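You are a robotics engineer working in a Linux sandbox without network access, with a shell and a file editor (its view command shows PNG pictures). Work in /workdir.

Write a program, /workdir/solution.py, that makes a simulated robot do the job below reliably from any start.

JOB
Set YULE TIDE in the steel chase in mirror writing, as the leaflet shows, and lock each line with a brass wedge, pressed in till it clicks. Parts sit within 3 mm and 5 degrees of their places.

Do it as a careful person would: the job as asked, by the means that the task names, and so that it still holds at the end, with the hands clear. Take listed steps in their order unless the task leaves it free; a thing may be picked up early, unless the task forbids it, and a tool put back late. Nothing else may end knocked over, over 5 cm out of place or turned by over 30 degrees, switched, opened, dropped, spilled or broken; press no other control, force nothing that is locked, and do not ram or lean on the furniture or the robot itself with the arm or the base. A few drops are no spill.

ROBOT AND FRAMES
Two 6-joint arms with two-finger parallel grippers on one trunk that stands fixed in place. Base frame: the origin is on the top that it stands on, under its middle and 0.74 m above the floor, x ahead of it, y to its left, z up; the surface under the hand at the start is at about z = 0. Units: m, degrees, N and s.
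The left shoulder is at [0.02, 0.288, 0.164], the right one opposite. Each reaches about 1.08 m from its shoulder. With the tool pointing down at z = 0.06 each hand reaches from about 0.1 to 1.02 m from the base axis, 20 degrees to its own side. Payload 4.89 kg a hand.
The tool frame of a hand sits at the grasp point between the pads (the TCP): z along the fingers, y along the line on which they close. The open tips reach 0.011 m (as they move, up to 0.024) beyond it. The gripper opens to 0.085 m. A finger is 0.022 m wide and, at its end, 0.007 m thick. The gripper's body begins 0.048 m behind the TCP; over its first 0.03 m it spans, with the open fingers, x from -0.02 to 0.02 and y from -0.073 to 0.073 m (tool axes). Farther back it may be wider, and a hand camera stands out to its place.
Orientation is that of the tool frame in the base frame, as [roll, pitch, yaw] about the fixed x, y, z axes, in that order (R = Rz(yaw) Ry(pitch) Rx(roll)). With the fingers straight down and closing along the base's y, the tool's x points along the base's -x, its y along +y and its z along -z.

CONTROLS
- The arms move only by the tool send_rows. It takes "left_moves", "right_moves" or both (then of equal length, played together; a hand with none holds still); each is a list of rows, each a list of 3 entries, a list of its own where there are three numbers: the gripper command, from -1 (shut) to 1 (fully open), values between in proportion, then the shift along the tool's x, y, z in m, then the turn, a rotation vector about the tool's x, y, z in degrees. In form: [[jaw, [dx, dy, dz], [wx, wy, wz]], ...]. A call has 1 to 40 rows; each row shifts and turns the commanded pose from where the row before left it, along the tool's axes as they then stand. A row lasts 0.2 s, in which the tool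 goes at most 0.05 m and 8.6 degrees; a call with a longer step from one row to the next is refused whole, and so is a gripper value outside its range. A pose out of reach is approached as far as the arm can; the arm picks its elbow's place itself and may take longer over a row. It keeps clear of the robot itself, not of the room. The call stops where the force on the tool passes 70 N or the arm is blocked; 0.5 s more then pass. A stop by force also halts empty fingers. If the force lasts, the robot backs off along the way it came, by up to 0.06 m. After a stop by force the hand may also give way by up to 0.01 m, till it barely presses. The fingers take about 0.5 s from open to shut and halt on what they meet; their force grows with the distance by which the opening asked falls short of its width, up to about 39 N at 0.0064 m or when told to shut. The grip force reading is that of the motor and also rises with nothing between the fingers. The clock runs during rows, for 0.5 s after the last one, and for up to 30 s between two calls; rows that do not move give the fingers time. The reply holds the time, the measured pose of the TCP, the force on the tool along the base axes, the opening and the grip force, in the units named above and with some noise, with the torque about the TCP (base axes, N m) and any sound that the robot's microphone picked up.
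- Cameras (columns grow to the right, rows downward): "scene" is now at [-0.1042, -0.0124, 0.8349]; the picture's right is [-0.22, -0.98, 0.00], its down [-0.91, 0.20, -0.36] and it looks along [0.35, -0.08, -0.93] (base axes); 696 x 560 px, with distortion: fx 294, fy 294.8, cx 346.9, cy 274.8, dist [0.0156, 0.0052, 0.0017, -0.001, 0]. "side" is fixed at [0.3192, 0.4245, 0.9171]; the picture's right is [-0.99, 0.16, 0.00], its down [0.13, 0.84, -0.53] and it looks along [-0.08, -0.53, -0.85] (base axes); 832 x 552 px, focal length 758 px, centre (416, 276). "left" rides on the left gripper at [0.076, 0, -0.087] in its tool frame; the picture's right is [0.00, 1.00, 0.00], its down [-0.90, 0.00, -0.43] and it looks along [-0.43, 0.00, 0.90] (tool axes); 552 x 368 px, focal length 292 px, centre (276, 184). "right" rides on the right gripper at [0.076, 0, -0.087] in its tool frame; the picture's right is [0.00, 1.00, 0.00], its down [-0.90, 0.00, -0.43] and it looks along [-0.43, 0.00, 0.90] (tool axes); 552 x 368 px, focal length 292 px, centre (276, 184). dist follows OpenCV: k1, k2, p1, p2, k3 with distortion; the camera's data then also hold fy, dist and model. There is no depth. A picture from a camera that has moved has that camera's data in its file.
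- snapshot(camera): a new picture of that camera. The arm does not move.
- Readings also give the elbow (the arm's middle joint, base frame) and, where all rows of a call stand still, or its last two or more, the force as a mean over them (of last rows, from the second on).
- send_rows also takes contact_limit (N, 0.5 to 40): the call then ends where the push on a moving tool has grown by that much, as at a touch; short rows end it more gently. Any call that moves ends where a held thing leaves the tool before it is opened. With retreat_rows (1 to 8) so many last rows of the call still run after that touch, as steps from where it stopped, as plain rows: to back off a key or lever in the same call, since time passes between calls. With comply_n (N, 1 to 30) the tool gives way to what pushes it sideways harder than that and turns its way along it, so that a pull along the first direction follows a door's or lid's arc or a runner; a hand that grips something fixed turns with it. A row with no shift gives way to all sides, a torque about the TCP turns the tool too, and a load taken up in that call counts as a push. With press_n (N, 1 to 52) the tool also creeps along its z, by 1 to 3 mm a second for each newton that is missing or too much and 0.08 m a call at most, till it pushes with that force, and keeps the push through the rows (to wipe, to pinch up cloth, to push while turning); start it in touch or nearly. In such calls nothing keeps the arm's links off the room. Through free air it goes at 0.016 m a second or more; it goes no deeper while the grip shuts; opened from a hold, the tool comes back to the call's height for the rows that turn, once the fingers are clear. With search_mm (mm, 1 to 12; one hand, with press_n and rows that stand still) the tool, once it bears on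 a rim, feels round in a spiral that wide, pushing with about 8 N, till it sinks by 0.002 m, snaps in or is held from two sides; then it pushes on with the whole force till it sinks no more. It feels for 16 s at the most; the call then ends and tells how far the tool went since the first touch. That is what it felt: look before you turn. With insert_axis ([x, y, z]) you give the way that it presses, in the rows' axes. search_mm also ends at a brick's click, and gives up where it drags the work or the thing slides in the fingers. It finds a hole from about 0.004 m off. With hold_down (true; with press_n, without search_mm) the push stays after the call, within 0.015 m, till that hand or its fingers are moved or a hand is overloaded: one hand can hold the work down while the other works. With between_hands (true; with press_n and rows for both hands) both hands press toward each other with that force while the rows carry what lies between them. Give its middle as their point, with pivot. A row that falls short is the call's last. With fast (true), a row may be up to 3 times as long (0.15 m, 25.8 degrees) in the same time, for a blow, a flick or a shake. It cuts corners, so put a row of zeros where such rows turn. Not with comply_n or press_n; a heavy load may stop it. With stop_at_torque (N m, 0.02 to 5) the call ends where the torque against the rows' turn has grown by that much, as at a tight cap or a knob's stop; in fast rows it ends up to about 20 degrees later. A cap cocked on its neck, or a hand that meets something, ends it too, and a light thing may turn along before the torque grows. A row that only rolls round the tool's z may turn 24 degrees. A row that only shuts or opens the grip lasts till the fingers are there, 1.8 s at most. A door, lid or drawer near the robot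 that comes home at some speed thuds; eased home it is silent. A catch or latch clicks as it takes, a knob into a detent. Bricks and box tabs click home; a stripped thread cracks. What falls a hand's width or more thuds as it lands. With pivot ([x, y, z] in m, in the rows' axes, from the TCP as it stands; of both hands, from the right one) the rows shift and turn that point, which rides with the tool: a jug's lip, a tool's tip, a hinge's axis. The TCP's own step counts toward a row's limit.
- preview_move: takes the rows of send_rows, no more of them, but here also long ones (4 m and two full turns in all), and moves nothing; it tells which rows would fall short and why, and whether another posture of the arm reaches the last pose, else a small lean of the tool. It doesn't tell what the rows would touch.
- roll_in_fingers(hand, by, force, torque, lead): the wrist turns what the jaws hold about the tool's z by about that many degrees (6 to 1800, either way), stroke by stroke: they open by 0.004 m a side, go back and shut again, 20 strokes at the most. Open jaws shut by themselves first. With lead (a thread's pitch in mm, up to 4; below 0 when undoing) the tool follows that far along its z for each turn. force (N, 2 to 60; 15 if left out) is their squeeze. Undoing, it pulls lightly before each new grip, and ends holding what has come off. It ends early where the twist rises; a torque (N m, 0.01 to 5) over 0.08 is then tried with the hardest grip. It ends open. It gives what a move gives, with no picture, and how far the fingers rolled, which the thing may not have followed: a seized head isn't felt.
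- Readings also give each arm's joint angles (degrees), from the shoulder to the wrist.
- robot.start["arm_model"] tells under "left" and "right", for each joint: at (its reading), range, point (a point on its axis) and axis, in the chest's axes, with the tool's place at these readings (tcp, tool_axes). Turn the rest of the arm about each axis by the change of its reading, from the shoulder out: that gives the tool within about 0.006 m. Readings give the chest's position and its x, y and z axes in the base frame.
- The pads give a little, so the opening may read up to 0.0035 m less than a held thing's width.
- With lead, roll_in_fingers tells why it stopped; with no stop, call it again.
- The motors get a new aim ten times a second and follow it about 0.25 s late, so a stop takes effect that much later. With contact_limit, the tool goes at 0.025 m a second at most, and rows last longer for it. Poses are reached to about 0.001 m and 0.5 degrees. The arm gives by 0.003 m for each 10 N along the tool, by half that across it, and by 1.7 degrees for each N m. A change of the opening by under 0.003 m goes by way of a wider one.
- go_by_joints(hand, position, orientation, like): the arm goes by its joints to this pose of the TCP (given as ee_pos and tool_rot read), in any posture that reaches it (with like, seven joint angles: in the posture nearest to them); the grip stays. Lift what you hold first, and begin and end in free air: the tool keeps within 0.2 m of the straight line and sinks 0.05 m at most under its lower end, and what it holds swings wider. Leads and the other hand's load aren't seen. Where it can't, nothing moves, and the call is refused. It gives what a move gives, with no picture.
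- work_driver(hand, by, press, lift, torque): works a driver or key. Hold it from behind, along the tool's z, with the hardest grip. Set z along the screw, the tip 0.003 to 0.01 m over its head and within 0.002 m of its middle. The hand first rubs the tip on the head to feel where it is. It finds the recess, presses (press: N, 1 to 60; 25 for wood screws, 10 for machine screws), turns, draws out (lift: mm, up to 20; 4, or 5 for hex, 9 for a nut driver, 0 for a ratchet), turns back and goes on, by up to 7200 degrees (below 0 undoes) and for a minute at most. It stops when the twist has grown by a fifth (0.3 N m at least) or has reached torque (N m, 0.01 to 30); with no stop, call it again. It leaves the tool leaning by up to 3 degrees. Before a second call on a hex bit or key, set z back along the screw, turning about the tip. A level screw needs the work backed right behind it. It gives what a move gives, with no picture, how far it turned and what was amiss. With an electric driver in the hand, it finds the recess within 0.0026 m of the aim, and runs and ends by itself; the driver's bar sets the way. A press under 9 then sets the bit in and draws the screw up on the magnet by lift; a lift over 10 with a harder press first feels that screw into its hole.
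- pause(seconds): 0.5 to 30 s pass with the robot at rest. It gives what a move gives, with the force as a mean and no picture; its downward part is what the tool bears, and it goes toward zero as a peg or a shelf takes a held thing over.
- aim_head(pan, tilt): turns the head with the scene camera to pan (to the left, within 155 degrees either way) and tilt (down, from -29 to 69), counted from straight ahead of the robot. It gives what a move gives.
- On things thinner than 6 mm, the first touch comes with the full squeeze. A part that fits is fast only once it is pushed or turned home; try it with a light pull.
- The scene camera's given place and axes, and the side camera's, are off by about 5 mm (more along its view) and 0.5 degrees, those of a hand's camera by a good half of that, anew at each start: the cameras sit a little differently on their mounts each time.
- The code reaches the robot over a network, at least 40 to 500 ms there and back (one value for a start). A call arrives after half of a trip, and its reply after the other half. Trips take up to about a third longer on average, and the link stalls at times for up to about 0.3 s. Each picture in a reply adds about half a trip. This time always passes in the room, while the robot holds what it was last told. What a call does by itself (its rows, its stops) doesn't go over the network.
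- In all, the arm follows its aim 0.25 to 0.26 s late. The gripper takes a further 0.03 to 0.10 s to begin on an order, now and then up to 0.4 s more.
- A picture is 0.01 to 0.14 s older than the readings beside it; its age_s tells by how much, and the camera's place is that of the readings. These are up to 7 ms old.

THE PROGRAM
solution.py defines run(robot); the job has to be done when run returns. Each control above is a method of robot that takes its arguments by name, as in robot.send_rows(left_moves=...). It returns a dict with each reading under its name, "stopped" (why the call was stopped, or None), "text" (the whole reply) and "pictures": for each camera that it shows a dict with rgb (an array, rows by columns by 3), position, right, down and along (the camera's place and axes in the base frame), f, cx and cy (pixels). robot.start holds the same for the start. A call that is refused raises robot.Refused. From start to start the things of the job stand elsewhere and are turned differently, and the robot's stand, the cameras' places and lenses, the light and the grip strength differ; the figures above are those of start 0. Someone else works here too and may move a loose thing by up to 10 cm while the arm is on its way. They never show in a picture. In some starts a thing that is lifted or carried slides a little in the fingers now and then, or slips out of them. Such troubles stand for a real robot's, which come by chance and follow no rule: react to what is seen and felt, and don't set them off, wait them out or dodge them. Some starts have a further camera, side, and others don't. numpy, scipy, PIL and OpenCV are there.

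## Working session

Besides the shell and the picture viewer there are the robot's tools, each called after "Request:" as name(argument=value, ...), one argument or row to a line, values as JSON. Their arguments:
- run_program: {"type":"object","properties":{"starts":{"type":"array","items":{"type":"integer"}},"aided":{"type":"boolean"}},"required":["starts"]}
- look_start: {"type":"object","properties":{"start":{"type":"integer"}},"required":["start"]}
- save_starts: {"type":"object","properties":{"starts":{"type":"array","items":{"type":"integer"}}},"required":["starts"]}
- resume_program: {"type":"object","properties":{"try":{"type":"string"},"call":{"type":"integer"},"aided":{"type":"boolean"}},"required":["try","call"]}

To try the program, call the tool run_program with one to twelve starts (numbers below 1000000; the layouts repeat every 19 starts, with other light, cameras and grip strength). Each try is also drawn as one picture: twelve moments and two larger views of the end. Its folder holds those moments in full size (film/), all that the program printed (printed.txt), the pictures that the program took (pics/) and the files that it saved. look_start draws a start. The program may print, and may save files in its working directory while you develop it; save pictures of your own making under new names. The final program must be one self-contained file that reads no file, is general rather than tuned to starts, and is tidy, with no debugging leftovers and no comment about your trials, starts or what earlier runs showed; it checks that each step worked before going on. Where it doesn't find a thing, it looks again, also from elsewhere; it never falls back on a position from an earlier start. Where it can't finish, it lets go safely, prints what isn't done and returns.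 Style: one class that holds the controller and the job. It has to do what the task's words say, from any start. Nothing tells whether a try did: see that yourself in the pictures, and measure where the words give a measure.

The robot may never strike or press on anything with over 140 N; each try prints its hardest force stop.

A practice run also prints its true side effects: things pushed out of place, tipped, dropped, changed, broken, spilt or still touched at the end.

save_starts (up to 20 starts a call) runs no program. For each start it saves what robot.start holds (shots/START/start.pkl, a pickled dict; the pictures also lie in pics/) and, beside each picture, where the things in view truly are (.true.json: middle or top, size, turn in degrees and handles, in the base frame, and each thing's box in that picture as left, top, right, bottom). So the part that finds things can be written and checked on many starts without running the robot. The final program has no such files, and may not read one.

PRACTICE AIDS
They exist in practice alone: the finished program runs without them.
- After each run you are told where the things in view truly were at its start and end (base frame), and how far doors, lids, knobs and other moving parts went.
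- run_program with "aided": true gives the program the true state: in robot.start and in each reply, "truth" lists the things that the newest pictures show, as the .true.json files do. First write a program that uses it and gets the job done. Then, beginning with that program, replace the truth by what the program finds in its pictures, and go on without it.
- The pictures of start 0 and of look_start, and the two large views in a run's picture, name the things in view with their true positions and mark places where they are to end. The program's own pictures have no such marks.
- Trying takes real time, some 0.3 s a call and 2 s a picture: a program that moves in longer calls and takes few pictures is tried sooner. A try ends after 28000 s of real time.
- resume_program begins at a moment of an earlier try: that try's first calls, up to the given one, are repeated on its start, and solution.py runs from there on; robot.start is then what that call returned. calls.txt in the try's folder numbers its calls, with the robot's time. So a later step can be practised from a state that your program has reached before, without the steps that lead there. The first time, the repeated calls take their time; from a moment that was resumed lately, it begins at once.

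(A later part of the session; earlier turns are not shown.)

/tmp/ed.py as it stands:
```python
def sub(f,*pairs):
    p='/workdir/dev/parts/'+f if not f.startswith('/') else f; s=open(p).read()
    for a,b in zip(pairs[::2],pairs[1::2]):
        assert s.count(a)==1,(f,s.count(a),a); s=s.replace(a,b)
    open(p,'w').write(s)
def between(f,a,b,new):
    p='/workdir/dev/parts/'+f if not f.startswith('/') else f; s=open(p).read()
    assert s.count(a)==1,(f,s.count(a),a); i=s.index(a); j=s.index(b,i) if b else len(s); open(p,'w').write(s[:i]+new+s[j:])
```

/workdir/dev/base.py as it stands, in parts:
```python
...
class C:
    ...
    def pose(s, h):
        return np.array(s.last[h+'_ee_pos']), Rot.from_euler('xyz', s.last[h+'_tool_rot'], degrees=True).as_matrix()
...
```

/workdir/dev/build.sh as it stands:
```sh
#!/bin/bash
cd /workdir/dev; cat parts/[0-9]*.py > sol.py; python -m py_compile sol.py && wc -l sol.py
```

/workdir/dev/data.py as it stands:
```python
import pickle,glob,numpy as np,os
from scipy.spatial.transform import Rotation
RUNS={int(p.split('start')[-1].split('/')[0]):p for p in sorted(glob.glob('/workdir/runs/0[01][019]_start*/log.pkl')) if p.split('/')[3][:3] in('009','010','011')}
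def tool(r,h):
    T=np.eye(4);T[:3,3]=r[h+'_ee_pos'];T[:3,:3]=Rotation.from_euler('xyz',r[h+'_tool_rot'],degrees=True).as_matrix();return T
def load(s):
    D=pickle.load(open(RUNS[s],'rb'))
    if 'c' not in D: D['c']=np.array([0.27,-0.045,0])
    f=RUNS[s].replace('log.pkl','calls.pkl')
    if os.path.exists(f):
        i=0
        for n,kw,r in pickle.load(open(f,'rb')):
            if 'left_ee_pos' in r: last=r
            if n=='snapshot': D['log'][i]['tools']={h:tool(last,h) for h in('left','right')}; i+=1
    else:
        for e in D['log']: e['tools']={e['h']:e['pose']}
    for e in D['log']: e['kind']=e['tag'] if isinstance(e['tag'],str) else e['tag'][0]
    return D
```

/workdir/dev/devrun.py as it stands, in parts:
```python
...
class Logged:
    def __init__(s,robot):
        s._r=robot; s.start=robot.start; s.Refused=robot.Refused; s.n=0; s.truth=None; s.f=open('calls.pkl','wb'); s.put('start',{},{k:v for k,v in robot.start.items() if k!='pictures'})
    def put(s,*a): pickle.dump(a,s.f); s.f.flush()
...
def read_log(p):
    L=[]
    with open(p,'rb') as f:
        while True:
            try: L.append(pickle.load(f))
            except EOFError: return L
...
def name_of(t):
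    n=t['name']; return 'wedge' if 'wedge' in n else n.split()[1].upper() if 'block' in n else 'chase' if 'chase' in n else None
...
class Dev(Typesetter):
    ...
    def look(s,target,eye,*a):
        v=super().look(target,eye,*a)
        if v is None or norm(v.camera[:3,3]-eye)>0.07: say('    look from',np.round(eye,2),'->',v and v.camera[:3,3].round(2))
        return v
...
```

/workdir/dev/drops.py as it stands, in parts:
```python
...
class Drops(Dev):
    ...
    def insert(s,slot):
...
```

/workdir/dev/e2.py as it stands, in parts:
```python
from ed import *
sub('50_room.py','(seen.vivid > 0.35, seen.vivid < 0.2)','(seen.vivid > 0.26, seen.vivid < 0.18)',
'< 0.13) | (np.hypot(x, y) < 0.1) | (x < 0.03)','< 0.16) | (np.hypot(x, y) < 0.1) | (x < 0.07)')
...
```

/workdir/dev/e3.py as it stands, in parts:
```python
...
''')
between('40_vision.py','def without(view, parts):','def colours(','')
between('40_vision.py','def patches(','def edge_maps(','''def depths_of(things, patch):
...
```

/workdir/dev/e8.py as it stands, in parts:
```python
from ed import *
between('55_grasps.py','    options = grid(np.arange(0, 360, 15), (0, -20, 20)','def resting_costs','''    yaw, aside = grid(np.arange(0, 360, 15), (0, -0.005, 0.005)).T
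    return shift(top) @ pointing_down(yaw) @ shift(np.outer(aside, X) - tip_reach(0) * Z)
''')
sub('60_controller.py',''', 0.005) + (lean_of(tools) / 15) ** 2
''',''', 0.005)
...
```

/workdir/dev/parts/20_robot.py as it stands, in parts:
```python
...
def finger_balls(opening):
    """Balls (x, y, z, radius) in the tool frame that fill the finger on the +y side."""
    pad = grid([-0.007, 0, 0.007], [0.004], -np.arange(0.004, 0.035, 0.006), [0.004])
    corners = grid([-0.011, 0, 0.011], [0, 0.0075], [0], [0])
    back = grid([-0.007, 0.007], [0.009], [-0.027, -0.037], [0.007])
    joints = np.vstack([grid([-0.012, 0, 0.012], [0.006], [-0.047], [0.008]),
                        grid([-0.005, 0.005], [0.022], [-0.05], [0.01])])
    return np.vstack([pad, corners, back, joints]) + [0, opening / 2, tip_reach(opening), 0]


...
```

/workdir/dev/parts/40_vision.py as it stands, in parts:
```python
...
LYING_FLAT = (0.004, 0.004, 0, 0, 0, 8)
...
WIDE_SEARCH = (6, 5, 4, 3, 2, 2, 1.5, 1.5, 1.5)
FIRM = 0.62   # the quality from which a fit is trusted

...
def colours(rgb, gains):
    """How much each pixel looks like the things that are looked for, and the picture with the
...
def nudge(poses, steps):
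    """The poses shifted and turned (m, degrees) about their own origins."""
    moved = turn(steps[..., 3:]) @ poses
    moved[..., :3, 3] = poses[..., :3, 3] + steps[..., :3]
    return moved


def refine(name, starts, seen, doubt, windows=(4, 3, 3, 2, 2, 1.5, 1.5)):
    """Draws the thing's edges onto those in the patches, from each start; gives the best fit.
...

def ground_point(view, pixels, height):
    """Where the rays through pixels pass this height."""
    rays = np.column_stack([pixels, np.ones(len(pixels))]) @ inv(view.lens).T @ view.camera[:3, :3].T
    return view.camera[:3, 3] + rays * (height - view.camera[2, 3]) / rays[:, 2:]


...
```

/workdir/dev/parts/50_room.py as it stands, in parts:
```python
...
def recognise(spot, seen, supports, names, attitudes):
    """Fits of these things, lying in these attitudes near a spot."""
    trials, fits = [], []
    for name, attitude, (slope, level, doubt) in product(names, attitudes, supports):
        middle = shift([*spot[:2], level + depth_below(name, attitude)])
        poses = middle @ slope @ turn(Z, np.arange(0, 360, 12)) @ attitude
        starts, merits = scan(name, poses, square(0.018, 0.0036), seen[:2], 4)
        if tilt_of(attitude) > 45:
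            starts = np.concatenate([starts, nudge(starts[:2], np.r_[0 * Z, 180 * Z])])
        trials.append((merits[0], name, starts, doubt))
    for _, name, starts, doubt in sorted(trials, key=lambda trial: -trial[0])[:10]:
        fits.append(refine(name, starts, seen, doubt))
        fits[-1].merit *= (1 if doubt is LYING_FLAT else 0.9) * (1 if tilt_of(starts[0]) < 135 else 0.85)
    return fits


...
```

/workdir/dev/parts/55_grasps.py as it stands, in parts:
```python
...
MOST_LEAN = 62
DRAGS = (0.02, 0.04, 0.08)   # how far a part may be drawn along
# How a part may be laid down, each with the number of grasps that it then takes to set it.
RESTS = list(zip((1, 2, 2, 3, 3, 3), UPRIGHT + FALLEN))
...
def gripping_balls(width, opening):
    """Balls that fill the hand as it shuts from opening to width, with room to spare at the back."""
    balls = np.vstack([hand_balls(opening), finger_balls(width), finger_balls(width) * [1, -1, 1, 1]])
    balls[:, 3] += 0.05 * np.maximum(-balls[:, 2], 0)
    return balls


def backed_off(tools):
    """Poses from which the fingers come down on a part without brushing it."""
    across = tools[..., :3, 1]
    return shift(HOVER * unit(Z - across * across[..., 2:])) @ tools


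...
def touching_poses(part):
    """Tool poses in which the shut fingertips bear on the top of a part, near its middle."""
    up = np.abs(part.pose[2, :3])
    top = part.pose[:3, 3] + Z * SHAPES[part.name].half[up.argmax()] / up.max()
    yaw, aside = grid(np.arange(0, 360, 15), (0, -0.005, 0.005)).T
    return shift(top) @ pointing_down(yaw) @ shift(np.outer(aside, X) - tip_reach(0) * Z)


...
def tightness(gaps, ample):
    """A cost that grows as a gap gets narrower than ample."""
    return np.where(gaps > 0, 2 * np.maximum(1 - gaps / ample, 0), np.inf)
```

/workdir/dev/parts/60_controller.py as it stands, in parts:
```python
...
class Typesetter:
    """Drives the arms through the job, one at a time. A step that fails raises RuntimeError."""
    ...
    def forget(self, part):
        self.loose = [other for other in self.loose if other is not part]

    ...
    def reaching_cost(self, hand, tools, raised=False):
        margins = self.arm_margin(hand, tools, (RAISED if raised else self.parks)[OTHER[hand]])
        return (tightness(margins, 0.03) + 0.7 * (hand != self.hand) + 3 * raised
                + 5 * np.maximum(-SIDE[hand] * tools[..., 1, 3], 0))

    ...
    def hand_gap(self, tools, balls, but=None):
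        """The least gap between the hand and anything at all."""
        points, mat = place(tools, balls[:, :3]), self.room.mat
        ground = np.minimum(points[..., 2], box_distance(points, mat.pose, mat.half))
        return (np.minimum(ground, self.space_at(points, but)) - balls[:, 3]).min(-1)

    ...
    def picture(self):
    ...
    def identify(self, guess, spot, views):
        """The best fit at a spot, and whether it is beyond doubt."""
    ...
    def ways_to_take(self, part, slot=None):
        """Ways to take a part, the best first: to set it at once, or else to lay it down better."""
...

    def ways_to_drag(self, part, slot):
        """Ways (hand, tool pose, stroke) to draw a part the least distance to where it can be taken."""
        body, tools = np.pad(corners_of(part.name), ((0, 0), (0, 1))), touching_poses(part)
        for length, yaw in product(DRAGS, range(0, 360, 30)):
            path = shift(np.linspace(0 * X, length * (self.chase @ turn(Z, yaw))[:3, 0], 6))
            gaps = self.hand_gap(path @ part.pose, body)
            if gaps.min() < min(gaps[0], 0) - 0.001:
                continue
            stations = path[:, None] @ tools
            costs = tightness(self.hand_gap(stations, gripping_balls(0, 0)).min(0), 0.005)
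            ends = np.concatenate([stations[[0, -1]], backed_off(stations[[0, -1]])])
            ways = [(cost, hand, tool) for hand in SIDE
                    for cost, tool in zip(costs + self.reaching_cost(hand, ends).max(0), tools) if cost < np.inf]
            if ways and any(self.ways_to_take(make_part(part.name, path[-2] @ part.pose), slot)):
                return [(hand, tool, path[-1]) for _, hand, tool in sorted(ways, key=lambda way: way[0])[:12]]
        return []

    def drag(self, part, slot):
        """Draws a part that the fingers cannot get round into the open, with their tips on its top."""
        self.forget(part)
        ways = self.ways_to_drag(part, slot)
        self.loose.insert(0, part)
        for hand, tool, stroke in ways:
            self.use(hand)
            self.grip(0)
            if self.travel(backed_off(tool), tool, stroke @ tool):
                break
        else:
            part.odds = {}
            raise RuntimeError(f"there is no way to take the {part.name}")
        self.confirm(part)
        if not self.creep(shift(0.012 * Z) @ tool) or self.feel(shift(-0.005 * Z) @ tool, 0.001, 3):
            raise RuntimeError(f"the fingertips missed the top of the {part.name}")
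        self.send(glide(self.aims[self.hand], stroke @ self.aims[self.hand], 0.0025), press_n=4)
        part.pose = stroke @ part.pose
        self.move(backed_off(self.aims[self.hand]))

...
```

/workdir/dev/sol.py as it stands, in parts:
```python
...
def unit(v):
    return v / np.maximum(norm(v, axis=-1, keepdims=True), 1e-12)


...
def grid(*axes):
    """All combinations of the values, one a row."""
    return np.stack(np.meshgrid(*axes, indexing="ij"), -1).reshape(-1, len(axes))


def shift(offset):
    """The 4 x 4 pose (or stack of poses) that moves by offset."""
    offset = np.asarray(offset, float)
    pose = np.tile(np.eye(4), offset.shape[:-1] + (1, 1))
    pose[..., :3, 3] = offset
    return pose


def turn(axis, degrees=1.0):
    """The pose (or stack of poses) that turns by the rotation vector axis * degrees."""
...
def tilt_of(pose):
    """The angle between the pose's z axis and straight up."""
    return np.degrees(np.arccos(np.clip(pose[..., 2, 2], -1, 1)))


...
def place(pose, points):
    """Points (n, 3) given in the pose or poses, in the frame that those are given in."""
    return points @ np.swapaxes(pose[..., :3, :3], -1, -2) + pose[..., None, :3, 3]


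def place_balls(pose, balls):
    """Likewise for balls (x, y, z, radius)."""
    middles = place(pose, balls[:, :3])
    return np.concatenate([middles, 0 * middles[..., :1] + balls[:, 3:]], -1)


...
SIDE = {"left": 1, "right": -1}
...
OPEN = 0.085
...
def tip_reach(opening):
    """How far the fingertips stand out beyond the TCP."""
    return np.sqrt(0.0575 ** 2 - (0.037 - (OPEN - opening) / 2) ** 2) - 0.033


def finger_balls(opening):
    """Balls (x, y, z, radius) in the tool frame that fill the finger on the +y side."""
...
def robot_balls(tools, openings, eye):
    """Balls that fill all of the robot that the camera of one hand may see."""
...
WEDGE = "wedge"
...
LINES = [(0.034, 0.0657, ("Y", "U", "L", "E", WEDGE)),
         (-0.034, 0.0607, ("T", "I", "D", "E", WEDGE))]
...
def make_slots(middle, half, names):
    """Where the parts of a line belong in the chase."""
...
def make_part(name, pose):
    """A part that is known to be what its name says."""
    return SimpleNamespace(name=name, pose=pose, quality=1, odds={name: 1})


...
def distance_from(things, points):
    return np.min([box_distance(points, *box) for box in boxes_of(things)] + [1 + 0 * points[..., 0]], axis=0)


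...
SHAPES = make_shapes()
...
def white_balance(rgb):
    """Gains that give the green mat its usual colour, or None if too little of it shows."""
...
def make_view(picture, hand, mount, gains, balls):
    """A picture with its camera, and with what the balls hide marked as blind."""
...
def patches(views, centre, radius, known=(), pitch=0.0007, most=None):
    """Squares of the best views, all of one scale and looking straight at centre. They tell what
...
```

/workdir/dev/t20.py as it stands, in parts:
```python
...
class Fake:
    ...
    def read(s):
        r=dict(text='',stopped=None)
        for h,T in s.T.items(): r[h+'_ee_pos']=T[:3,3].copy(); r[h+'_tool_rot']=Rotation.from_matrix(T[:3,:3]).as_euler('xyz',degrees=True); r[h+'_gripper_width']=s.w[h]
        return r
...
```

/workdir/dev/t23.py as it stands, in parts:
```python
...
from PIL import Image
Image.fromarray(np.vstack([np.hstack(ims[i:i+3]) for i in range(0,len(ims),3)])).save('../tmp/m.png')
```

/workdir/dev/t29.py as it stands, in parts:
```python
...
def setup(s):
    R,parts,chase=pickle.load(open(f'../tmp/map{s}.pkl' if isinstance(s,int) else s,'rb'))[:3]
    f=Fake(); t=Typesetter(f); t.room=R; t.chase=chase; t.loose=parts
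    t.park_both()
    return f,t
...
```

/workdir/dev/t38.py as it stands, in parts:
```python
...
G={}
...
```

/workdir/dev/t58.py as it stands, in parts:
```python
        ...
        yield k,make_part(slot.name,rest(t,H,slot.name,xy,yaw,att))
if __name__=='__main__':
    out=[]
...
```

```bash
cd /workdir/dev; cat > t62.py <<'E'
import devrun
from devrun import *
import re
for F in sys.argv[1:]:
    L=read_log(F+'/calls.pkl'); chase=pickle.load(open(F+'/room1.pkl','rb'))[2]
    for n in map(int,re.findall(r'\[(\d+)\] SETBACK the fingers met',open(F+'/trace.txt').read())):
        m,k,r=L[n]; h='left' if 'left_moves' in k else 'right'
        T=shift(r[h+'_ee_pos']); T[:3,:3]=Rotation.from_euler('xyz',r[h+'_tool_rot'],degrees=True).as_matrix(); w=r[h+'_gripper_width']
        tr=[t for t in [e for e in L[:n] if e[0]=='snapshot'][-1][2]['truth'] if name_of(t)=='I'][0]
        tip=T@shift(tip_reach(w)*Z); B=place_balls(T,np.vstack([finger_balls(w),finger_balls(w)*[1,-1,1,1]]))
        g=distance_from([make_part('chase',chase)],B[:,:3])-B[:,3]; gT=distance_from([make_part('T',chase@make_slots(*LINES[1])[0].pose)],B[:,:3])-B[:,3]
        print(F[-3:],n,'ask %.1f w %.1f'%((k[h+'_moves'][0][0]+1)/2*85,w*1e3),'tipz %.1f'%(tip[2,3]*1e3),'I in tip',(place(inv(tip),np.array([tr['centre']]))[0]*1e3).round(1),'gap chase %.1f T %.1f'%(g.min()*1e3,gT.min()*1e3),r[h+'_wrist_force'],len(k[h+'_moves']),re.findall(r'row \d+|by [\d.]+ N|\[.*?\]',r['stopped']))
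print(r['stopped'])
E
python t62.py ../runs/028*
```

```text
212 487 ask 37.0 w 37.2 tipz 22.5 I in tip [ 1.4 -0.8 -1.4] gap chase 9.5 T 5.7 [0.4, 1.0, 0.0] 14 ['row 14']
212 521 ask 37.0 w 36.9 tipz 23.6 I in tip [ 4.2  0.  -0.7] gap chase 5.8 T 5.0 [0.3, 0.4, 2.2] 15 ['row 15']
212 713 ask 31.0 w 31.5 tipz 25.5 I in tip [-12.8  -0.5  -3.1] gap chase 3.4 T 1.1 [0.3, 0.9, 0.2] 15 ['row 15']
212 746 ask 31.0 w 31.3 tipz 26.3 I in tip [12.1 -0.3 -2.2] gap chase 4.1 T 1.9 [-0.4, -0.4, 1.3] 14 ['row 14']
212 932 ask 31.0 w 31.3 tipz 27.6 I in tip [-1.5 -0.1  3.7] gap chase 10.3 T 0.6 [-0.4, 0.3, 0.3] 15 ['row 14']
214 293 ask 31.0 w 30.7 tipz 24.3 I in tip [-4.6 -2.5 -0.1] gap chase 5.8 T 5.6 [-0.3, 0.1, -0.2] 15 ['row 15']
214 331 ask 31.0 w 31.2 tipz 24.8 I in tip [ 7.5 -1.2  0.2] gap chase 3.5 T 2.2 [0.0, 0.3, 0.1] 14 ['row 14']
214 369 ask 31.0 w 31.4 tipz 27.4 I in tip [-13.9   0.3  -2.3] gap chase 7.1 T 3.0 [-0.3, 0.2, -0.3] 15 ['row 15']
214 407 ask 31.0 w 31.1 tipz 25.1 I in tip [-4.1 -0.5  1.3] gap chase 6.3 T 2.9 [-0.9, 0.4, 1.5] 15 ['row 14']
214 445 ask 31.0 w 31.4 tipz 25.9 I in tip [1.  0.6 2.2] gap chase 9.2 T 2.7 [-0.2, 0.2, 1.0] 15 ['row 13']
214 483 ask 31.0 w 31.2 tipz 28.0 I in tip [14.8 -0.7 -2.2] gap chase 8.0 T 2.7 [0.5, 0.6, 1.3] 15 ['row 15']
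214 521 ask 31.0 w 30.9 tipz 27.6 I in tip [2.7 0.1 2.7] gap chase 9.9 T 3.7 [0.4, -0.2, 1.4] 15 ['row 15']
218 260 ask 31.0 w 30.8 tipz 28.3 I in tip [-12.    0.1   1.6] gap chase 7.0 T 1.4 [-0.4, 0.7, 1.2] 15 ['row 14']
218 759 ask 31.0 w 31.4 tipz 27.2 I in tip [9.6 0.6 4.1] gap chase 3.5 T 0.7 [-0.2, -0.1, 0.8] 14 ['row 12']
218 1055 ask 31.0 w 30.9 tipz 21.3 I in tip [-4.9  1.  -2.3] gap chase 5.1 T 5.2 [0.4, 0.7, 0.7] 15 ['row 15']
218 1091 ask 31.0 w 31.4 tipz 28.3 I in tip [ 8.9 -0.5  3.7] gap chase 5.3 T 2.5 [-0.5, 0.2, 0.9] 14 ['row 13']
218 1127 ask 31.0 w 30.8 tipz 24.5 I in tip [-0.8 -1.   0.6] gap chase 9.6 T 4.6 [0.5, 0.6, 0.1] 14 ['row 14']
219 295 ask 31.0 w 31.3 tipz 26.4 I in tip [-10.    1.7   2.8] gap chase 8.0 T 0.3 [1.4, 0.7, 0.3] 14 ['row 12']
219 333 ask 31.0 w 31.2 tipz 25.0 I in tip [11.   0.1  1.5] gap chase 7.2 T 2.4 [-0.7, 0.6, -0.1] 15 ['row 13']
219 371 ask 31.0 w 31.0 tipz 28.5 I in tip [ 5.8 -0.1  1.8] gap chase 8.7 T 1.4 [0.1, 0.3, 0.9] 15 ['row 14']
219 409 ask 31.0 w 31.2 tipz 26.8 I in tip [-1.6 -0.3  1.7] gap chase 5.5 T 1.7 [0.1, 1.4, 0.6] 14 ['row 14']
219 445 ask 31.0 w 30.8 tipz 27.9 I in tip [-1.   0.6  3.7] gap chase 9.3 T 2.0 [-1.2, 1.0, 0.2] 15 ['row 14']
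219 483 ask 31.0 w 31.4 tipz 29.8 I in tip [ 3.1 -1.1  4.8] gap chase 8.6 T 0.1 [0.3, 1.3, 0.4] 14 ['row 12']
219 520 ask 31.0 w 30.7 tipz 31.4 I in tip [11.9  0.7  4.9] gap chase 8.2 T 0.5 [0.1, -0.3, 1.0] 15 ['row 13']
219 558 ask 31.0 w 31.6 tipz 28.1 I in tip [-4.6  0.2  1.7] gap chase 8.5 T 1.3 [0.1, 0.4, 0.3] 15 ['row 13']
stopped in row 13 (left hand): the force on the tool changed by as much as was asked; the commanded pose now lies on the row's line, as far along as the tool got
```

```bash
cd /workdir/dev; cat > t63.py <<'E'
import devrun
from devrun import *
import re
rows=[]
for F in sys.argv[1:]:
    L=read_log(F+'/calls.pkl'); chase=pickle.load(open(F+'/room1.pkl','rb'))[2]; txt=open(F+'/trace.txt').read()
    met=list(map(int,re.findall(r'\[(\d+)\] SETBACK the fingers met',txt)))
    got=[n-1 for n,(m,k,r) in enumerate(L) if m=='send_rows' and len(mv:=k.get('left_moves') or k['right_moves'])==1 and mv[0][0]==-1 and 'contact_limit' in L[n-1][1] and 'contact_limit' not in k and (L[n-1][1].get('left_moves') or L[n-1][1]['right_moves'])[0][0]>-1]
    for n in met+got:
        m,k,r=L[n]; h='left' if 'left_moves' in k else 'right'
        T=shift(r[h+'_ee_pos']); T[:3,:3]=Rotation.from_euler('xyz',r[h+'_tool_rot'],degrees=True).as_matrix(); w=r[h+'_gripper_width']
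        if norm(T[:2,3]-chase[:2,3])>0.07: continue
        tT=[t for e in L[:n] if e[0]=='snapshot' for t in e[2].get('truth',[]) if name_of(t)=='T'][-1]
        tip=T@shift(tip_reach(w)*Z); edge=np.array(tT['centre'])*[1,1,0]+grid(np.linspace(-0.021,0.021,43),[0.015],[0.032]); e=place(inv(tip),edge); e=e[np.abs(e[:,0])<0.0075]
        y=(np.abs(e[:,1])-w/2)*1e3; z=-e[:,2]*1e3
        low=place(tip,grid([-0.011,0.011],[-w/2-0.0075,w/2+0.0075],[0]))[:,2].min()
        rows.append((y.mean(),'%s %4d %s low %.1f  T edge: out %.1f..%.1f up %.1f..%.1f'%(F[-3:],n,'MET' if n in met else 'stp' if r['stopped'] else 'ok ',low*1e3,y[0],y[-1],z[0],z[-1])))
for _,s in sorted(rows): print(s)
E
python t63.py ../runs/028*; python - <<'E'
import cv2,glob,numpy as np
im=cv2.imread('/workdir/start0/pics/000_left.png')[215:368,0:260]
fs=sorted(glob.glob('/workdir/runs/028_start219/pics/*.png')); print(len(fs))
cv2.imwrite('/workdir/tmp/m.png',cv2.resize(np.uint8(255*(im/255)**0.45),None,fx=4,fy=4,interpolation=cv2.INTER_CUBIC))
E
```

```text
219  483 MET low 28.6  T edge: out 8.2..7.9 up 2.7..3.3
212  932 MET low 25.7  T edge: out 8.1..8.1 up 6.1..5.1
219  295 MET low 24.5  T edge: out 8.6..8.0 up 6.1..4.2
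219  520 MET low 28.5  T edge: out 8.4..8.3 up 3.2..1.9
219  558 MET low 24.6  T edge: out 9.5..9.1 up 6.6..2.0
219  371 MET low 24.8  T edge: out 9.6..9.1 up 6.4..1.8
212  713 MET low 20.4  T edge: out 9.3..9.5 up 6.2..5.9
214  331 MET low 22.8  T edge: out 9.5..9.6 up 5.4..6.3
219  409 MET low 25.9  T edge: out 9.8..9.4 up 5.4..6.0
219  445 MET low 21.3  T edge: out 10.0..9.3 up 6.5..-0.9
218  759 MET low 25.4  T edge: out 9.0..10.8 up 5.2..6.4
214  483 MET low 22.8  T edge: out 10.0..10.0 up 0.2..6.6
212  746 MET low 21.7  T edge: out 9.8..10.3 up 6.3..5.7
214  445 MET low 22.1  T edge: out 10.1..10.1 up 3.3..6.6
214  407 MET low 23.4  T edge: out 10.2..10.2 up 5.5..6.4
214  559 stp low 21.8  T edge: out 10.3..10.5 up 6.4..2.4
214  369 MET low 21.7  T edge: out 10.4..10.4 up 0.4..6.4
219  333 MET low 22.2  T edge: out 10.8..10.1 up 6.3..4.5
212  782 ok  low 25.3  T edge: out 10.6..10.9 up 2.6..2.7
218  260 MET low 24.9  T edge: out 11.7..9.9 up 3.8..6.4
218 1091 MET low 25.5  T edge: out 10.8..11.0 up 5.6..6.6
214  521 MET low 21.9  T edge: out 11.0..11.1 up 0.4..6.5
212  521 MET low 22.5  T edge: out 12.4..12.5 up 8.3..9.3
218 1127 MET low 21.9  T edge: out 12.9..13.1 up 10.0..8.5
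214  293 MET low 22.9  T edge: out 13.2..12.9 up 8.0..9.0
212  557 ok  low 17.6  T edge: out 12.9..13.3 up 6.7..10.4
212  487 MET low 21.5  T edge: out 13.1..13.3 up 9.2..10.3
218 1055 MET low 20.3  T edge: out 13.4..13.7 up 10.5..11.5
218  620 ok  low 19.0  T edge: out 17.0..17.7 up 10.5..11.5
218  839 ok  low 20.2  T edge: out 18.6..19.1 up 7.9..11.5
218  337 ok  low 20.6  T edge: out 21.3..18.8 up 10.5..11.4
99
```

View /workdir/tmp/m.png

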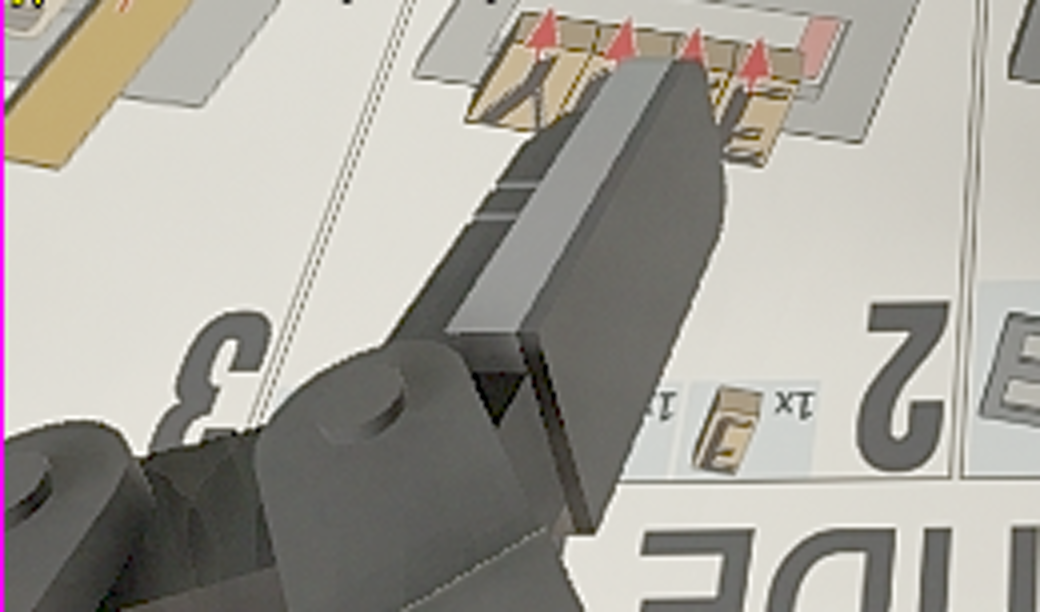

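```bash
cd /workdir/dev; cp -r parts parts_028; cp sol.py sol_028.py; cat rd.py | head -30; cat > t64.py <<'E'
# collects the close looks at fallen parts, with what came of them
import devrun,re,glob
from devrun import *
def tool(r,h):
    T=shift(r[h+'_ee_pos']); T[:3,:3]=Rotation.from_euler('xyz',r[h+'_tool_rot'],degrees=True).as_matrix(); return T
def looks(F):
    L=read_log(F+'/calls.pkl'); room,loose,chase,mounts=pickle.load(open(F+'/room1.pkl','rb')); G={}; S=[]
    for n,(m,k,r) in enumerate(L):
        if m=='snapshot':
            h=k['camera']; S.append(n)
            if G.get(h) is None: G[h]=white_balance(r['pictures'][h]['rgb'])
    lines=open(F+'/trace.txt').read().split('\n')
    for i,l in enumerate(lines):
        m=re.match(r'\[(\d+)\]\s+identify (\d) (\w+) t(\d+) q\S+ \w+ \[([^\]]*)\].*true (\w+) t(\d+) err \[([^\]]*)\]',l)
        nxt=[q for q in lines[i+1:] if 'look from' not in q]
        if m and 45<int(m[7])<135 and not re.search(r'identify [345]',nxt[0]):
            n,c=int(m[1]),int(m[2]); V=[]
            for j in [j for j in S if j<=n][-c:]:
                h=L[j][1]['camera']; r=L[j-1][2]
                V.append(make_view(L[j][2]['pictures'][h],h,mounts[h],G[h],robot_balls({q:tool(r,q) for q in SIDE},{q:float(np.clip(r[q+'_gripper_width'],0,OPEN)) for q in SIDE},h)))
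            p=np.array(m[5].split(),float); t=min([t for t in L[n][2]['truth'] if name_of(t)==m[6]],key=lambda t:norm(t['centre']-p))
            yield SimpleNamespace(tag=F.split('/')[-1]+':%d'%n,views=V,spot=p,name=m[6],true=t,room=room,chase=chase,err=m[8])
if __name__=='__main__':
    C=[c for F in sorted(glob.glob('../runs/0[12]*/calls.pkl')) if os.path.exists(F[:-10]+'/room1.pkl') and len(pickle.load(open(F[:-10]+'/room1.pkl','rb')))==4 for c in looks(F[:-10])]
    for c in C: c.mat=c.room.mat; del c.room
    pickle.dump(C,open('../tmp/fallen.pkl','wb')); print(len(C),[(c.tag[1:3]+c.tag[9:],c.name) for c in C if c.name!='I'])
    rows=[]
    for c in C:
        if c.tag in('028_start214:584','028_start214:662','028_start214:738','028_start214:855','028_start214:970','028_start218:366','028_start212:586'):
            ims=[]
            for v in c.views:
                p=patches([v],c.spot,0.035,pitch=0.00033)[0]; ims.append(cv2.warpPerspective(v.rgb,p.warp,p.clear.shape,flags=cv2.INTER_CUBIC))
            ims+=[0*ims[0]]*(5-len(ims)); row=np.hstack(ims); cv2.putText(row,c.tag[9:],(3,14),0,0.5,(255,255,0),1); rows.append(row)
    cv2.imwrite('../tmp/m.png',np.vstack(rows)[...,::-1]); print(C[-1].true)
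E
python t64.py
```

```text
# views from the log of a run
from lib import *
from devrun import read_log
from data import tool
import re,os
def folder(s): return s if isinstance(s,str) and '/' in s else sorted(p for p in glob.glob(f'/workdir/runs/*_start{s}') if os.path.exists(p+'/room1.pkl'))[-1]
def surveys(s): return [int(n) for n in re.findall(r'\[(\d+)\] SURVEY',open(folder(s)+'/trace.txt').read())]
def run_views(s,first=0,last=None,room=1):
    F=folder(s); R,parts,chase,mounts=pickle.load(open(F+f'/room{room}.pkl','rb')); last=last or surveys(s)[0]; G={}; V=[]
    with open(F+'/calls.pkl','rb') as f:
        for n in range(last+1):
            m,k,r=pickle.load(f)
            if 'left_ee_pos' in r: prev=r
            if m=='snapshot':
                h=k['camera']; pic=r['pictures'][h]
                if G.get(h) is None: G[h]=white_balance(pic['rgb'])
                if n>=first:
                    v=make_view(pic,h,mounts[h],G[h],robot_balls({g:tool(prev,g) for g in SIDE},{g:min(OPEN,prev[g+'_gripper_width']) for g in SIDE},h))
                    v.n=n; v.truth=r.get('truth'); v.tool=tool(prev,h); V.append(v)
    return V,chase
def things(V):
    T=[]
    for v in V:
        for t in v.truth or []:
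            if not any(t['name']==u['name'] and norm(np.subtract(t['centre'],u['centre']))<0.01 for u in T): T.append(t)
    return T
def show_map(R,parts,s,T=()):
    H=((R.spans==0)*LEVELS).max(-1)
    im=cv2.applyColorMap(np.uint8(H/0.27*255),cv2.COLORMAP_TURBO)[...,::-1].copy(); im[H==0]=255
    im=cv2.resize(im,None,fx=2,fy=2,interpolation=0)
55 []
{'name': 'letter i block', 'centre': [0.295, -0.001, 0.025], 'size': [0.014, 0.042, 0.023], 'yaw': 180.0, 'tilt': 91, 'foot_top_z': [0.012, 0.038]}
```

View /workdir/tmp/m.png

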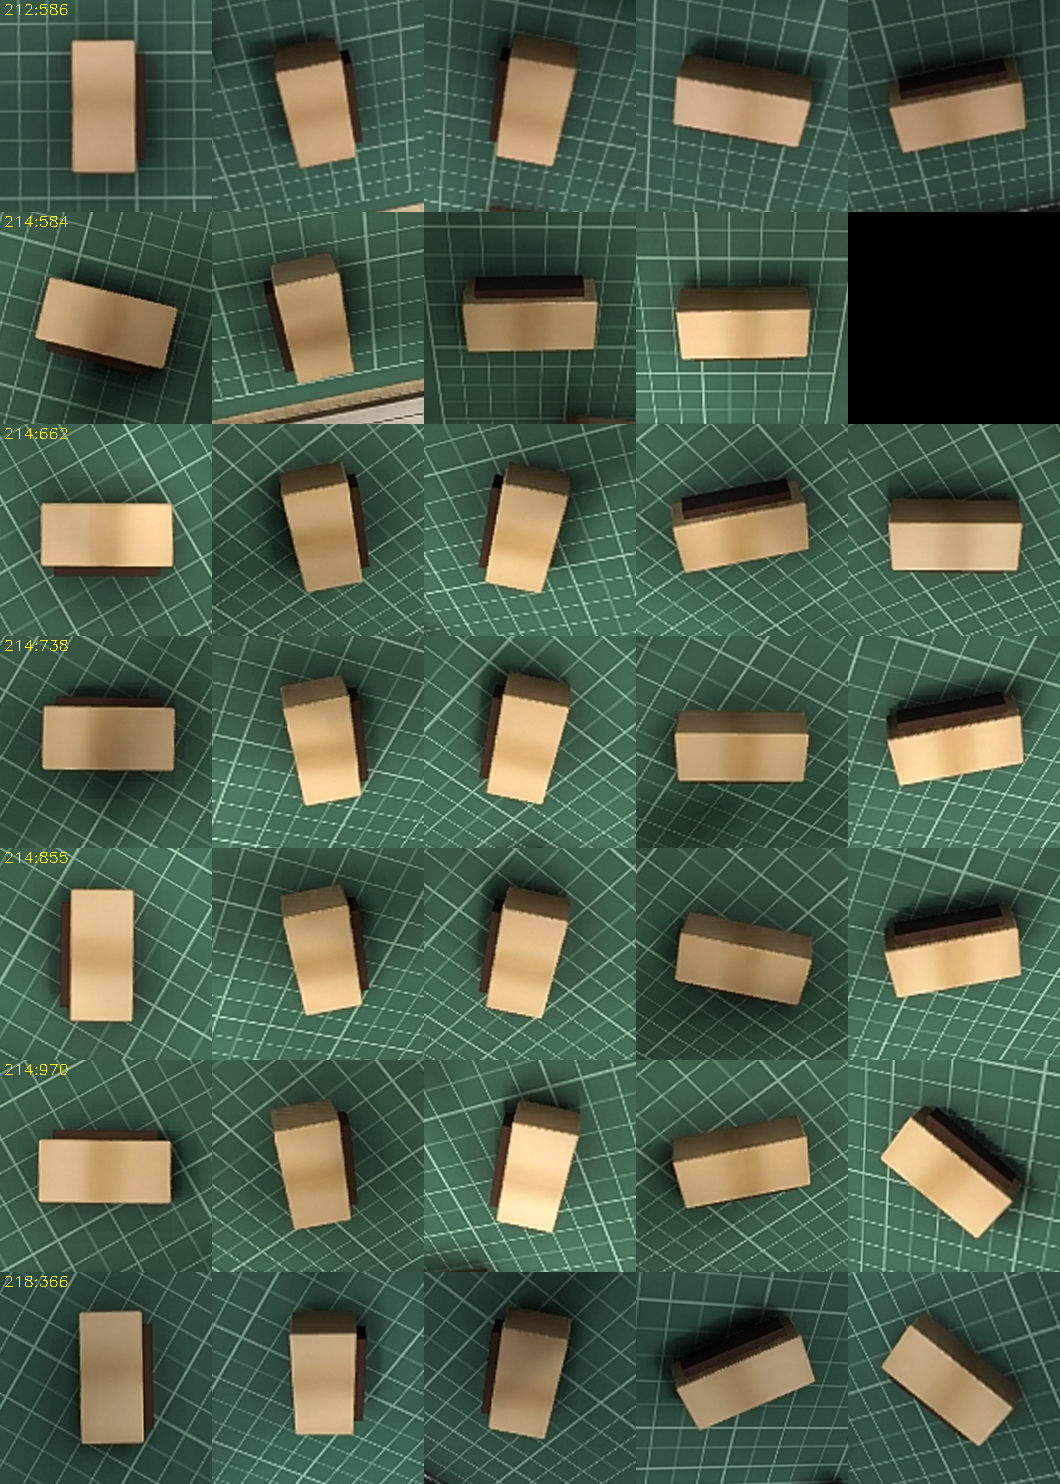

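```bash
cd /workdir/dev; cat > e10.py <<'E'
from ed import *
sub('20_robot.py','''    back = grid([-0.007, 0.007], [0.009], [-0.027, -0.037], [0.007])
''','''    back = np.vstack([grid([-0.004, 0.004], [0.009], [-0.011, -0.018], [0.005]),
                      grid([-0.007, 0.007], [0.009], [-0.027, -0.037], [0.007])])
''')
sub('40_vision.py','''def ground_point(''','''def face_the_ink(fit, seen):
    """The pose of a block that lies on its side or end, turned round if it is darker where its
    letter would be then."""
    edges = SHAPES[fit.name].edges
    edges = edges[edges[:, 2] > SHAPES[fit.name].top + 0.001]
    letter = edges[:, :3] - 0.0013 * (edges[:, 6:9] + edges[:, 9:12])

    def brightness(pose):
        total = weight = 1e-6
        for patch in seen:
            spots = place(inv(patch.camera) @ pose, letter)
            pixels = np.float32(spots[:, :2] / spots[:, 2:] * patch.focal + len(patch.clear) / 2)
            light, depths = (cv2.remap(image, pixels[None], None, cv2.INTER_NEAREST)[0]
                             for image in (patch.colours.picture[..., 0], patch.depths))
            frontal = max(unit(patch.camera[:3, 3] - pose[:3, 3]) @ pose[:3, 2] + 0.2, 0)
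            shown = frontal * (spots[:, 2] < depths)
            total, weight = total + shown @ (light - HALF_DARK), weight + shown.sum()
        return total / (weight + 1)

    upward = np.eye(3)[np.abs(fit.pose[2, :2]).argmax()]
    return min(fit.pose, fit.pose @ shift(-0.003 * Z) @ turn(upward, 180), key=brightness)


def ground_point(''',
'''        total = weight = 1e-6
''','''        total = weight = 0
''',
'''FIRM = 0.62 ''','''HALF_DARK = np.log(65)   # between ink and shaded wood
FIRM = 0.62 ''')
sub('50_room.py','''        if tilt_of(attitude) > 45:
            starts = np.concatenate([starts, nudge(starts[:2], np.r_[0 * Z, 180 * Z])])
''','',
'''        fits.append(refine(name, starts, seen, doubt))
        fits[-1].merit *= (1 if doubt is LYING_FLAT else 0.9) * (1 if tilt_of(starts[0]) < 135 else 0.85)
''','''        fit = refine(name, starts, seen, doubt)
        if name != WEDGE and 45 < tilt_of(fit.pose) < 135:
            fit = refine(name, face_the_ink(fit, seen)[None], seen, doubt)
        fit.merit *= (1 if doubt is LYING_FLAT else 0.9) * (1 if tilt_of(fit.pose) < 135 else 0.85)
        fits.append(fit)
''')
sub('55_grasps.py','DRAGS = (0.02, 0.04, 0.08)   # how far a part may be drawn along\n','STROKE = 0.02   # how far a part is dragged before it is looked at again\n')
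between('60_controller.py','    def ways_to_drag(self','    def drag(self','''    def ways_to_drag(self, part, slot):
        """Ways (hand, tool pose, stroke) to draw a part toward the nearest place where it can be taken."""
        body = grid(*np.linspace(-SHAPES[part.name].half, SHAPES[part.name].half, 9).T, [0])
        tools = touching_poses(part)
        for strokes, yaw in product(range(1, 5), range(0, 360, 30)):
            path = shift(np.outer(np.arange(4 * strokes + 1) / 4, STROKE * (self.chase @ turn(Z, yaw))[:3, 0]))
            gaps = self.hand_gap(path @ part.pose, body)
            if gaps.min() < min(gaps[0], 0) - 0.001:
                continue
            stations = path[:5, None] @ tools
            costs = (tightness(self.hand_gap(stations, gripping_balls(0, 0)).min(0), 0.003)
                     + norm(tools[:, :2, 3] - part.pose[:2, 3], axis=1) / 0.005)
            ends = np.concatenate([stations[[0, -1]], backed_off(stations[[0, -1]])])
            ways = [(cost, hand, tool) for hand in SIDE
                    for cost, tool in zip(costs + self.reaching_cost(hand, ends).max(0), tools) if cost < np.inf]
            if ways and any(self.ways_to_take(make_part(part.name, path[-2] @ part.pose), slot)):
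                return [(hand, tool, path[4]) for _, hand, tool in sorted(ways, key=lambda way: way[0])[:12]]
        return []

''')
E
python e10.py && ./build.sh && cat > t65.py <<'E'
import sys,pickle,importlib,numpy as np,time
S=importlib.import_module(sys.argv[1]); np.set_printoptions(suppress=True,precision=2,linewidth=170)
C=pickle.load(open('../tmp/fallen.pkl','rb')); out=[]; t0=time.time()
for c in C:
    t=S.Typesetter.__new__(S.Typesetter); t.chase=c.chase; t.room=S.SimpleNamespace(mat=c.mat); t.loose=[]; t.slots=[s for l in S.LINES for s in S.make_slots(*l)][5:]; t.slots[0].filled=True
    p,sure=t.identify(None,c.spot,c.views); e=(p.pose[:3,3]-c.true['centre'])@p.pose[:3,2]*1e3
    out.append('%s%s%.1f/%.2f'%('' if p.name==c.name and 45<S.tilt_of(p.pose)<135 else p.name+'!','' if sure else '?',e,p.quality))
print(*out,'%.0f s'%(time.time()-t0))
E
(python t65.py sol_028 > ../tmp/a.txt & python t65.py sol > ../tmp/b.txt; wait); cat ../tmp/a.txt; echo; cat ../tmp/b.txt; grep -B4 -A3 "missed the T" ../runs/028_start212/trace.txt | cut -c1-200
```

```text
1568 sol.py
Still running in the background as job /tmp/bash_jobs.1000/55f699071e6e (pid 2445).
```

```bash
top -bn1 | head -12; cat /workdir/tmp/a.txt /workdir/tmp/b.txt
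```

```text
top - 13:44:15 up  1:00,  0 users,  load average: 6.02, 5.20, 3.15
Tasks: 85 total, 3 running, 82 sleep, 0 d-sleep, 0 stopped, 0 zombie
%Cpu(s): 97.6 us,  2.4 sy,  0.0 ni,  0.0 id,  0.0 wa,  0.0 hi,  0.0 si,  0.0 st 
MiB Mem :   3984.8 total,   2849.5 free,    924.9 used,    443.3 buff/cache     
MiB Swap:      0.0 total,      0.0 free,      0.0 used.   3059.9 avail Mem 

  PID USER      PR  NI    VIRT    RES    SHR S  %CPU  %MEM     TIME+ COMMAND
 2456 agent     20   0  819104 340808  55232 R 113.0   8.4   9:14.43 python3.13
 2455 agent     20   0  818108 339812  55284 R  88.4   8.3   9:09.74 python3.13
    1 root      10 -10   65564  13156  10068 S   0.0   0.3   0:17.25 process_a+
    2 root      20   0       0      0      0 S   0.0   0.0   0:00.00 kthreadd
    3 root      20   0       0      0      0 S   0.0   0.0   0:00.00 pool_work+
```

```bash
kill -- -$(cat /tmp/bash_jobs.1000/55f699071e6e/pid); cd /workdir/dev; export OMP_NUM_THREADS=1 OPENBLAS_NUM_THREADS=1; sed -i 's/^C=pickle/S.cv2.setNumThreads(1); C=pickle/' t65.py; (timeout 550 python t65.py sol_028 > ../tmp/a.txt & timeout 550 python t65.py sol > ../tmp/b.txt; wait); cat ../tmp/a.txt; echo; cat ../tmp/b.txt; grep -B4 -A3 "missed the T" ../runs/028_start212/trace.txt | cut -c1-200
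```

```text
-0.2/0.81 1.1/0.87 1.1/0.83 0.6/0.81 0.4/0.83 0.5/0.78 1.4/0.74 0.4/0.88 0.5/0.83 0.5/0.82 -0.1/0.85 2.5/0.94 0.9/0.93 -0.4/0.73 0.1/0.90 0.5/0.80 0.9/0.78 0.8/0.80 0.8/0.81 0.8/0.76 0.8/0.80 0.7/0.80 0.8/0.75 2.7/0.90 0.1/0.93 3.1/0.95 3.3/0.95 3.0/0.95 2.9/0.93 0.3/0.94 -0.8/0.69 ?3.8/0.83 -0.8/0.73 3.5/0.83 -1.7/0.84 0.3/0.94 0.3/0.78 0.5/0.76 0.9/0.89 -0.5/0.71 3.2/0.74 -0.4/0.72 -0.9/0.79 -0.1/0.82 -0.6/0.70 -0.5/0.70 1.0/0.88 0.7/0.79 0.4/0.79 0.4/0.77 0.1/0.79 0.5/0.76 0.2/0.77 ?0.2/0.77 0.1/0.76 101 s

-0.2/0.81 1.1/0.87 1.1/0.83 0.6/0.80 0.4/0.83 0.6/0.78 1.4/0.74 0.4/0.89 0.5/0.81 0.5/0.82 -0.1/0.85 0.4/0.92 0.9/0.93 -0.4/0.73 0.1/0.90 0.5/0.80 1.0/0.77 0.7/0.81 0.7/0.79 0.7/0.77 0.8/0.80 0.7/0.80 0.8/0.76 0.1/0.89 0.1/0.93 -0.2/0.93 -0.4/0.93 -0.1/0.94 -0.0/0.92 0.3/0.94 -0.8/0.68 -0.8/0.80 -0.8/0.73 -0.6/0.81 -1.7/0.84 0.3/0.94 0.3/0.78 0.5/0.76 0.9/0.89 -0.4/0.71 -0.3/0.70 -0.5/0.72 -0.9/0.79 -0.0/0.82 -0.6/0.70 -0.5/0.71 1.0/0.88 0.7/0.79 0.4/0.79 0.4/0.77 0.1/0.80 0.2/0.77 0.2/0.77 0.3/0.77 0.1/0.76 103 s
[140] SURVEY 1 cpu 10 chase [0.3199 0.0041] -89.92 D(410,200 t0 q0.88) V(450,-226 t0 q0.88) U(467,-89 t0 q0.82) P(279,154 t0 q0.87) E(482,11 t0 q0.82) F(370,-146 t0 q0.84) L(293,292 t0 q0.82) T(183,-1
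[148]   identify 2 T t0 q0.77 sure [ 0.184 -0.111  0.012] {} | true T t0 err [ 0.6 -0.7 -0.5] dyaw -0.3
[148]   way T left c1.3 SET lean0 ax1 sp14
[157]     confirm T q0.73 d [ 0.4 -0.6  0. ] [0.  0.  0.5] 
[163] SETBACK the fingers missed the T
[174]   identify 2 I t101 q0.38 unsure [ 0.203 -0.106  0.012] {} | true T t0 err [79.2 11.   0.2] dyaw -2.6
[180]   identify 3 T t102 q0.33 unsure [ 0.201 -0.087  0.024] {} | true T t0 err [77.  29.9 12.2] dyaw 24.0
[214]     look from [ 0.62 -0.44  0.37] -> Nonebash: kill: (-2445) - No such process
```

```bash
cd /workdir/dev; export OMP_NUM_THREADS=1 OPENBLAS_NUM_THREADS=1; cat > t66.py <<'E'
import sys,importlib
sys.modules['sol']=importlib.import_module(sys.argv[1])
from t29 import *
out={}
for p in sorted(glob.glob('../runs/02[1-3]_*/room1.pkl')):
    f,t=setup(p)
    for slot in t.slots:
        c=[q for q in t.loose if q.name==slot.name]
        if c:
            w=next(t.ways_to_take(c[0],slot),None); out[p[8:20],slot.name,tuple(c[0].pose[:2,3].round(3).tolist())]=(round(float(w.cost),1),round(w.opening-w.width,3)) if w else (999,0); t.forget(c[0])
        slot.filled=True
pickle.dump(out,open(f'../tmp/ways_{sys.argv[1]}.pkl','wb'))
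E
(timeout 550 python t66.py sol_023 & timeout 550 python t66.py sol; wait); python - <<'E'
import pickle
a,b=(pickle.load(open(f'/workdir/tmp/ways_{n}.pkl','rb')) for n in('sol_023','sol'))
print(len(a),'no way before',sum(v[0]==999 for v in a.values()),'after',sum(v[0]==999 for v in b.values()))
for k in a:
    if abs(a[k][0]-b[k][0])>0.5 or a[k][0]==999: print(k,a[k],b[k])
E
cat > ../solution.py <<'E'
import sys
sys.path.insert(0,'/workdir/dev')
import drops
def run(robot): drops.run(robot,{5:'',6:'aaaA'})
E
```

```text
360 no way before 0 after 0
('021_start120', 'E', (0.463, 0.27)) (2.2, np.float64(0.008)) (10.2, np.float64(0.014))
('021_start121', 'Y', (0.267, 0.208)) (0.5, np.float64(0.014)) (2.1, np.float64(0.008))
('021_start123', 'E', (0.166, 0.123)) (3.3, np.float64(0.014)) (4.4, np.float64(0.014))
('021_start124', 'U', (0.237, -0.255)) (3.2, np.float64(0.014)) (4.5, np.float64(0.014))
('021_start125', 'U', (0.196, -0.361)) (7.2, np.float64(0.014)) (13.1, np.float64(0.014))
('021_start126', 'I', (0.14, 0.048)) (1.2, np.float64(0.014)) (1.8, np.float64(0.014))
('021_start127', 'wedge', (0.195, -0.16)) (16.9, np.float64(0.014)) (19.6, np.float64(0.008))
('021_start128', 'E', (0.22, 0.149)) (2.5, np.float64(0.008)) (10.0, np.float64(0.014))
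('021_start132', 'L', (0.136, 0.121)) (18.7, np.float64(0.014)) (15.2, np.float64(0.014))
('021_start132', 'T', (0.213, -0.398)) (12.8, np.float64(0.014)) (13.5, np.float64(0.014))
('022_start129', 'Y', (0.24, 0.277)) (5.1, np.float64(0.014)) (6.5, np.float64(0.008))
('022_start139', 'E', (0.462, 0.269)) (2.2, np.float64(0.008)) (10.2, np.float64(0.014))
('022_start140', 'Y', (0.269, 0.208)) (2.0, np.float64(0.014)) (4.0, np.float64(0.008))
('023_start142', 'T', (0.142, -0.175)) (5.8, np.float64(0.008)) (12.6, np.float64(0.014))
('023_start142', 'E', (0.167, 0.122)) (2.9, np.float64(0.014)) (4.3, np.float64(0.014))
('023_start146', 'wedge', (0.195, -0.161)) (16.8, np.float64(0.014)) (19.6, np.float64(0.008))
('023_start147', 'E', (0.22, 0.149)) (2.3, np.float64(0.008)) (10.0, np.float64(0.014))
('023_start148', 'Y', (0.241, 0.277)) (2.6, np.float64(0.014)) (3.9, np.float64(0.008))
('023_start149', 'wedge', (0.145, -0.135)) (17.3, np.float64(0.008)) (17.9, np.float64(0.014))
('023_start151', 'L', (0.135, 0.12)) (18.7, np.float64(0.014)) (15.3, np.float64(0.014))
('023_start151', 'T', (0.212, -0.399)) (12.8, np.float64(0.014)) (14.5, np.float64(0.014))
```

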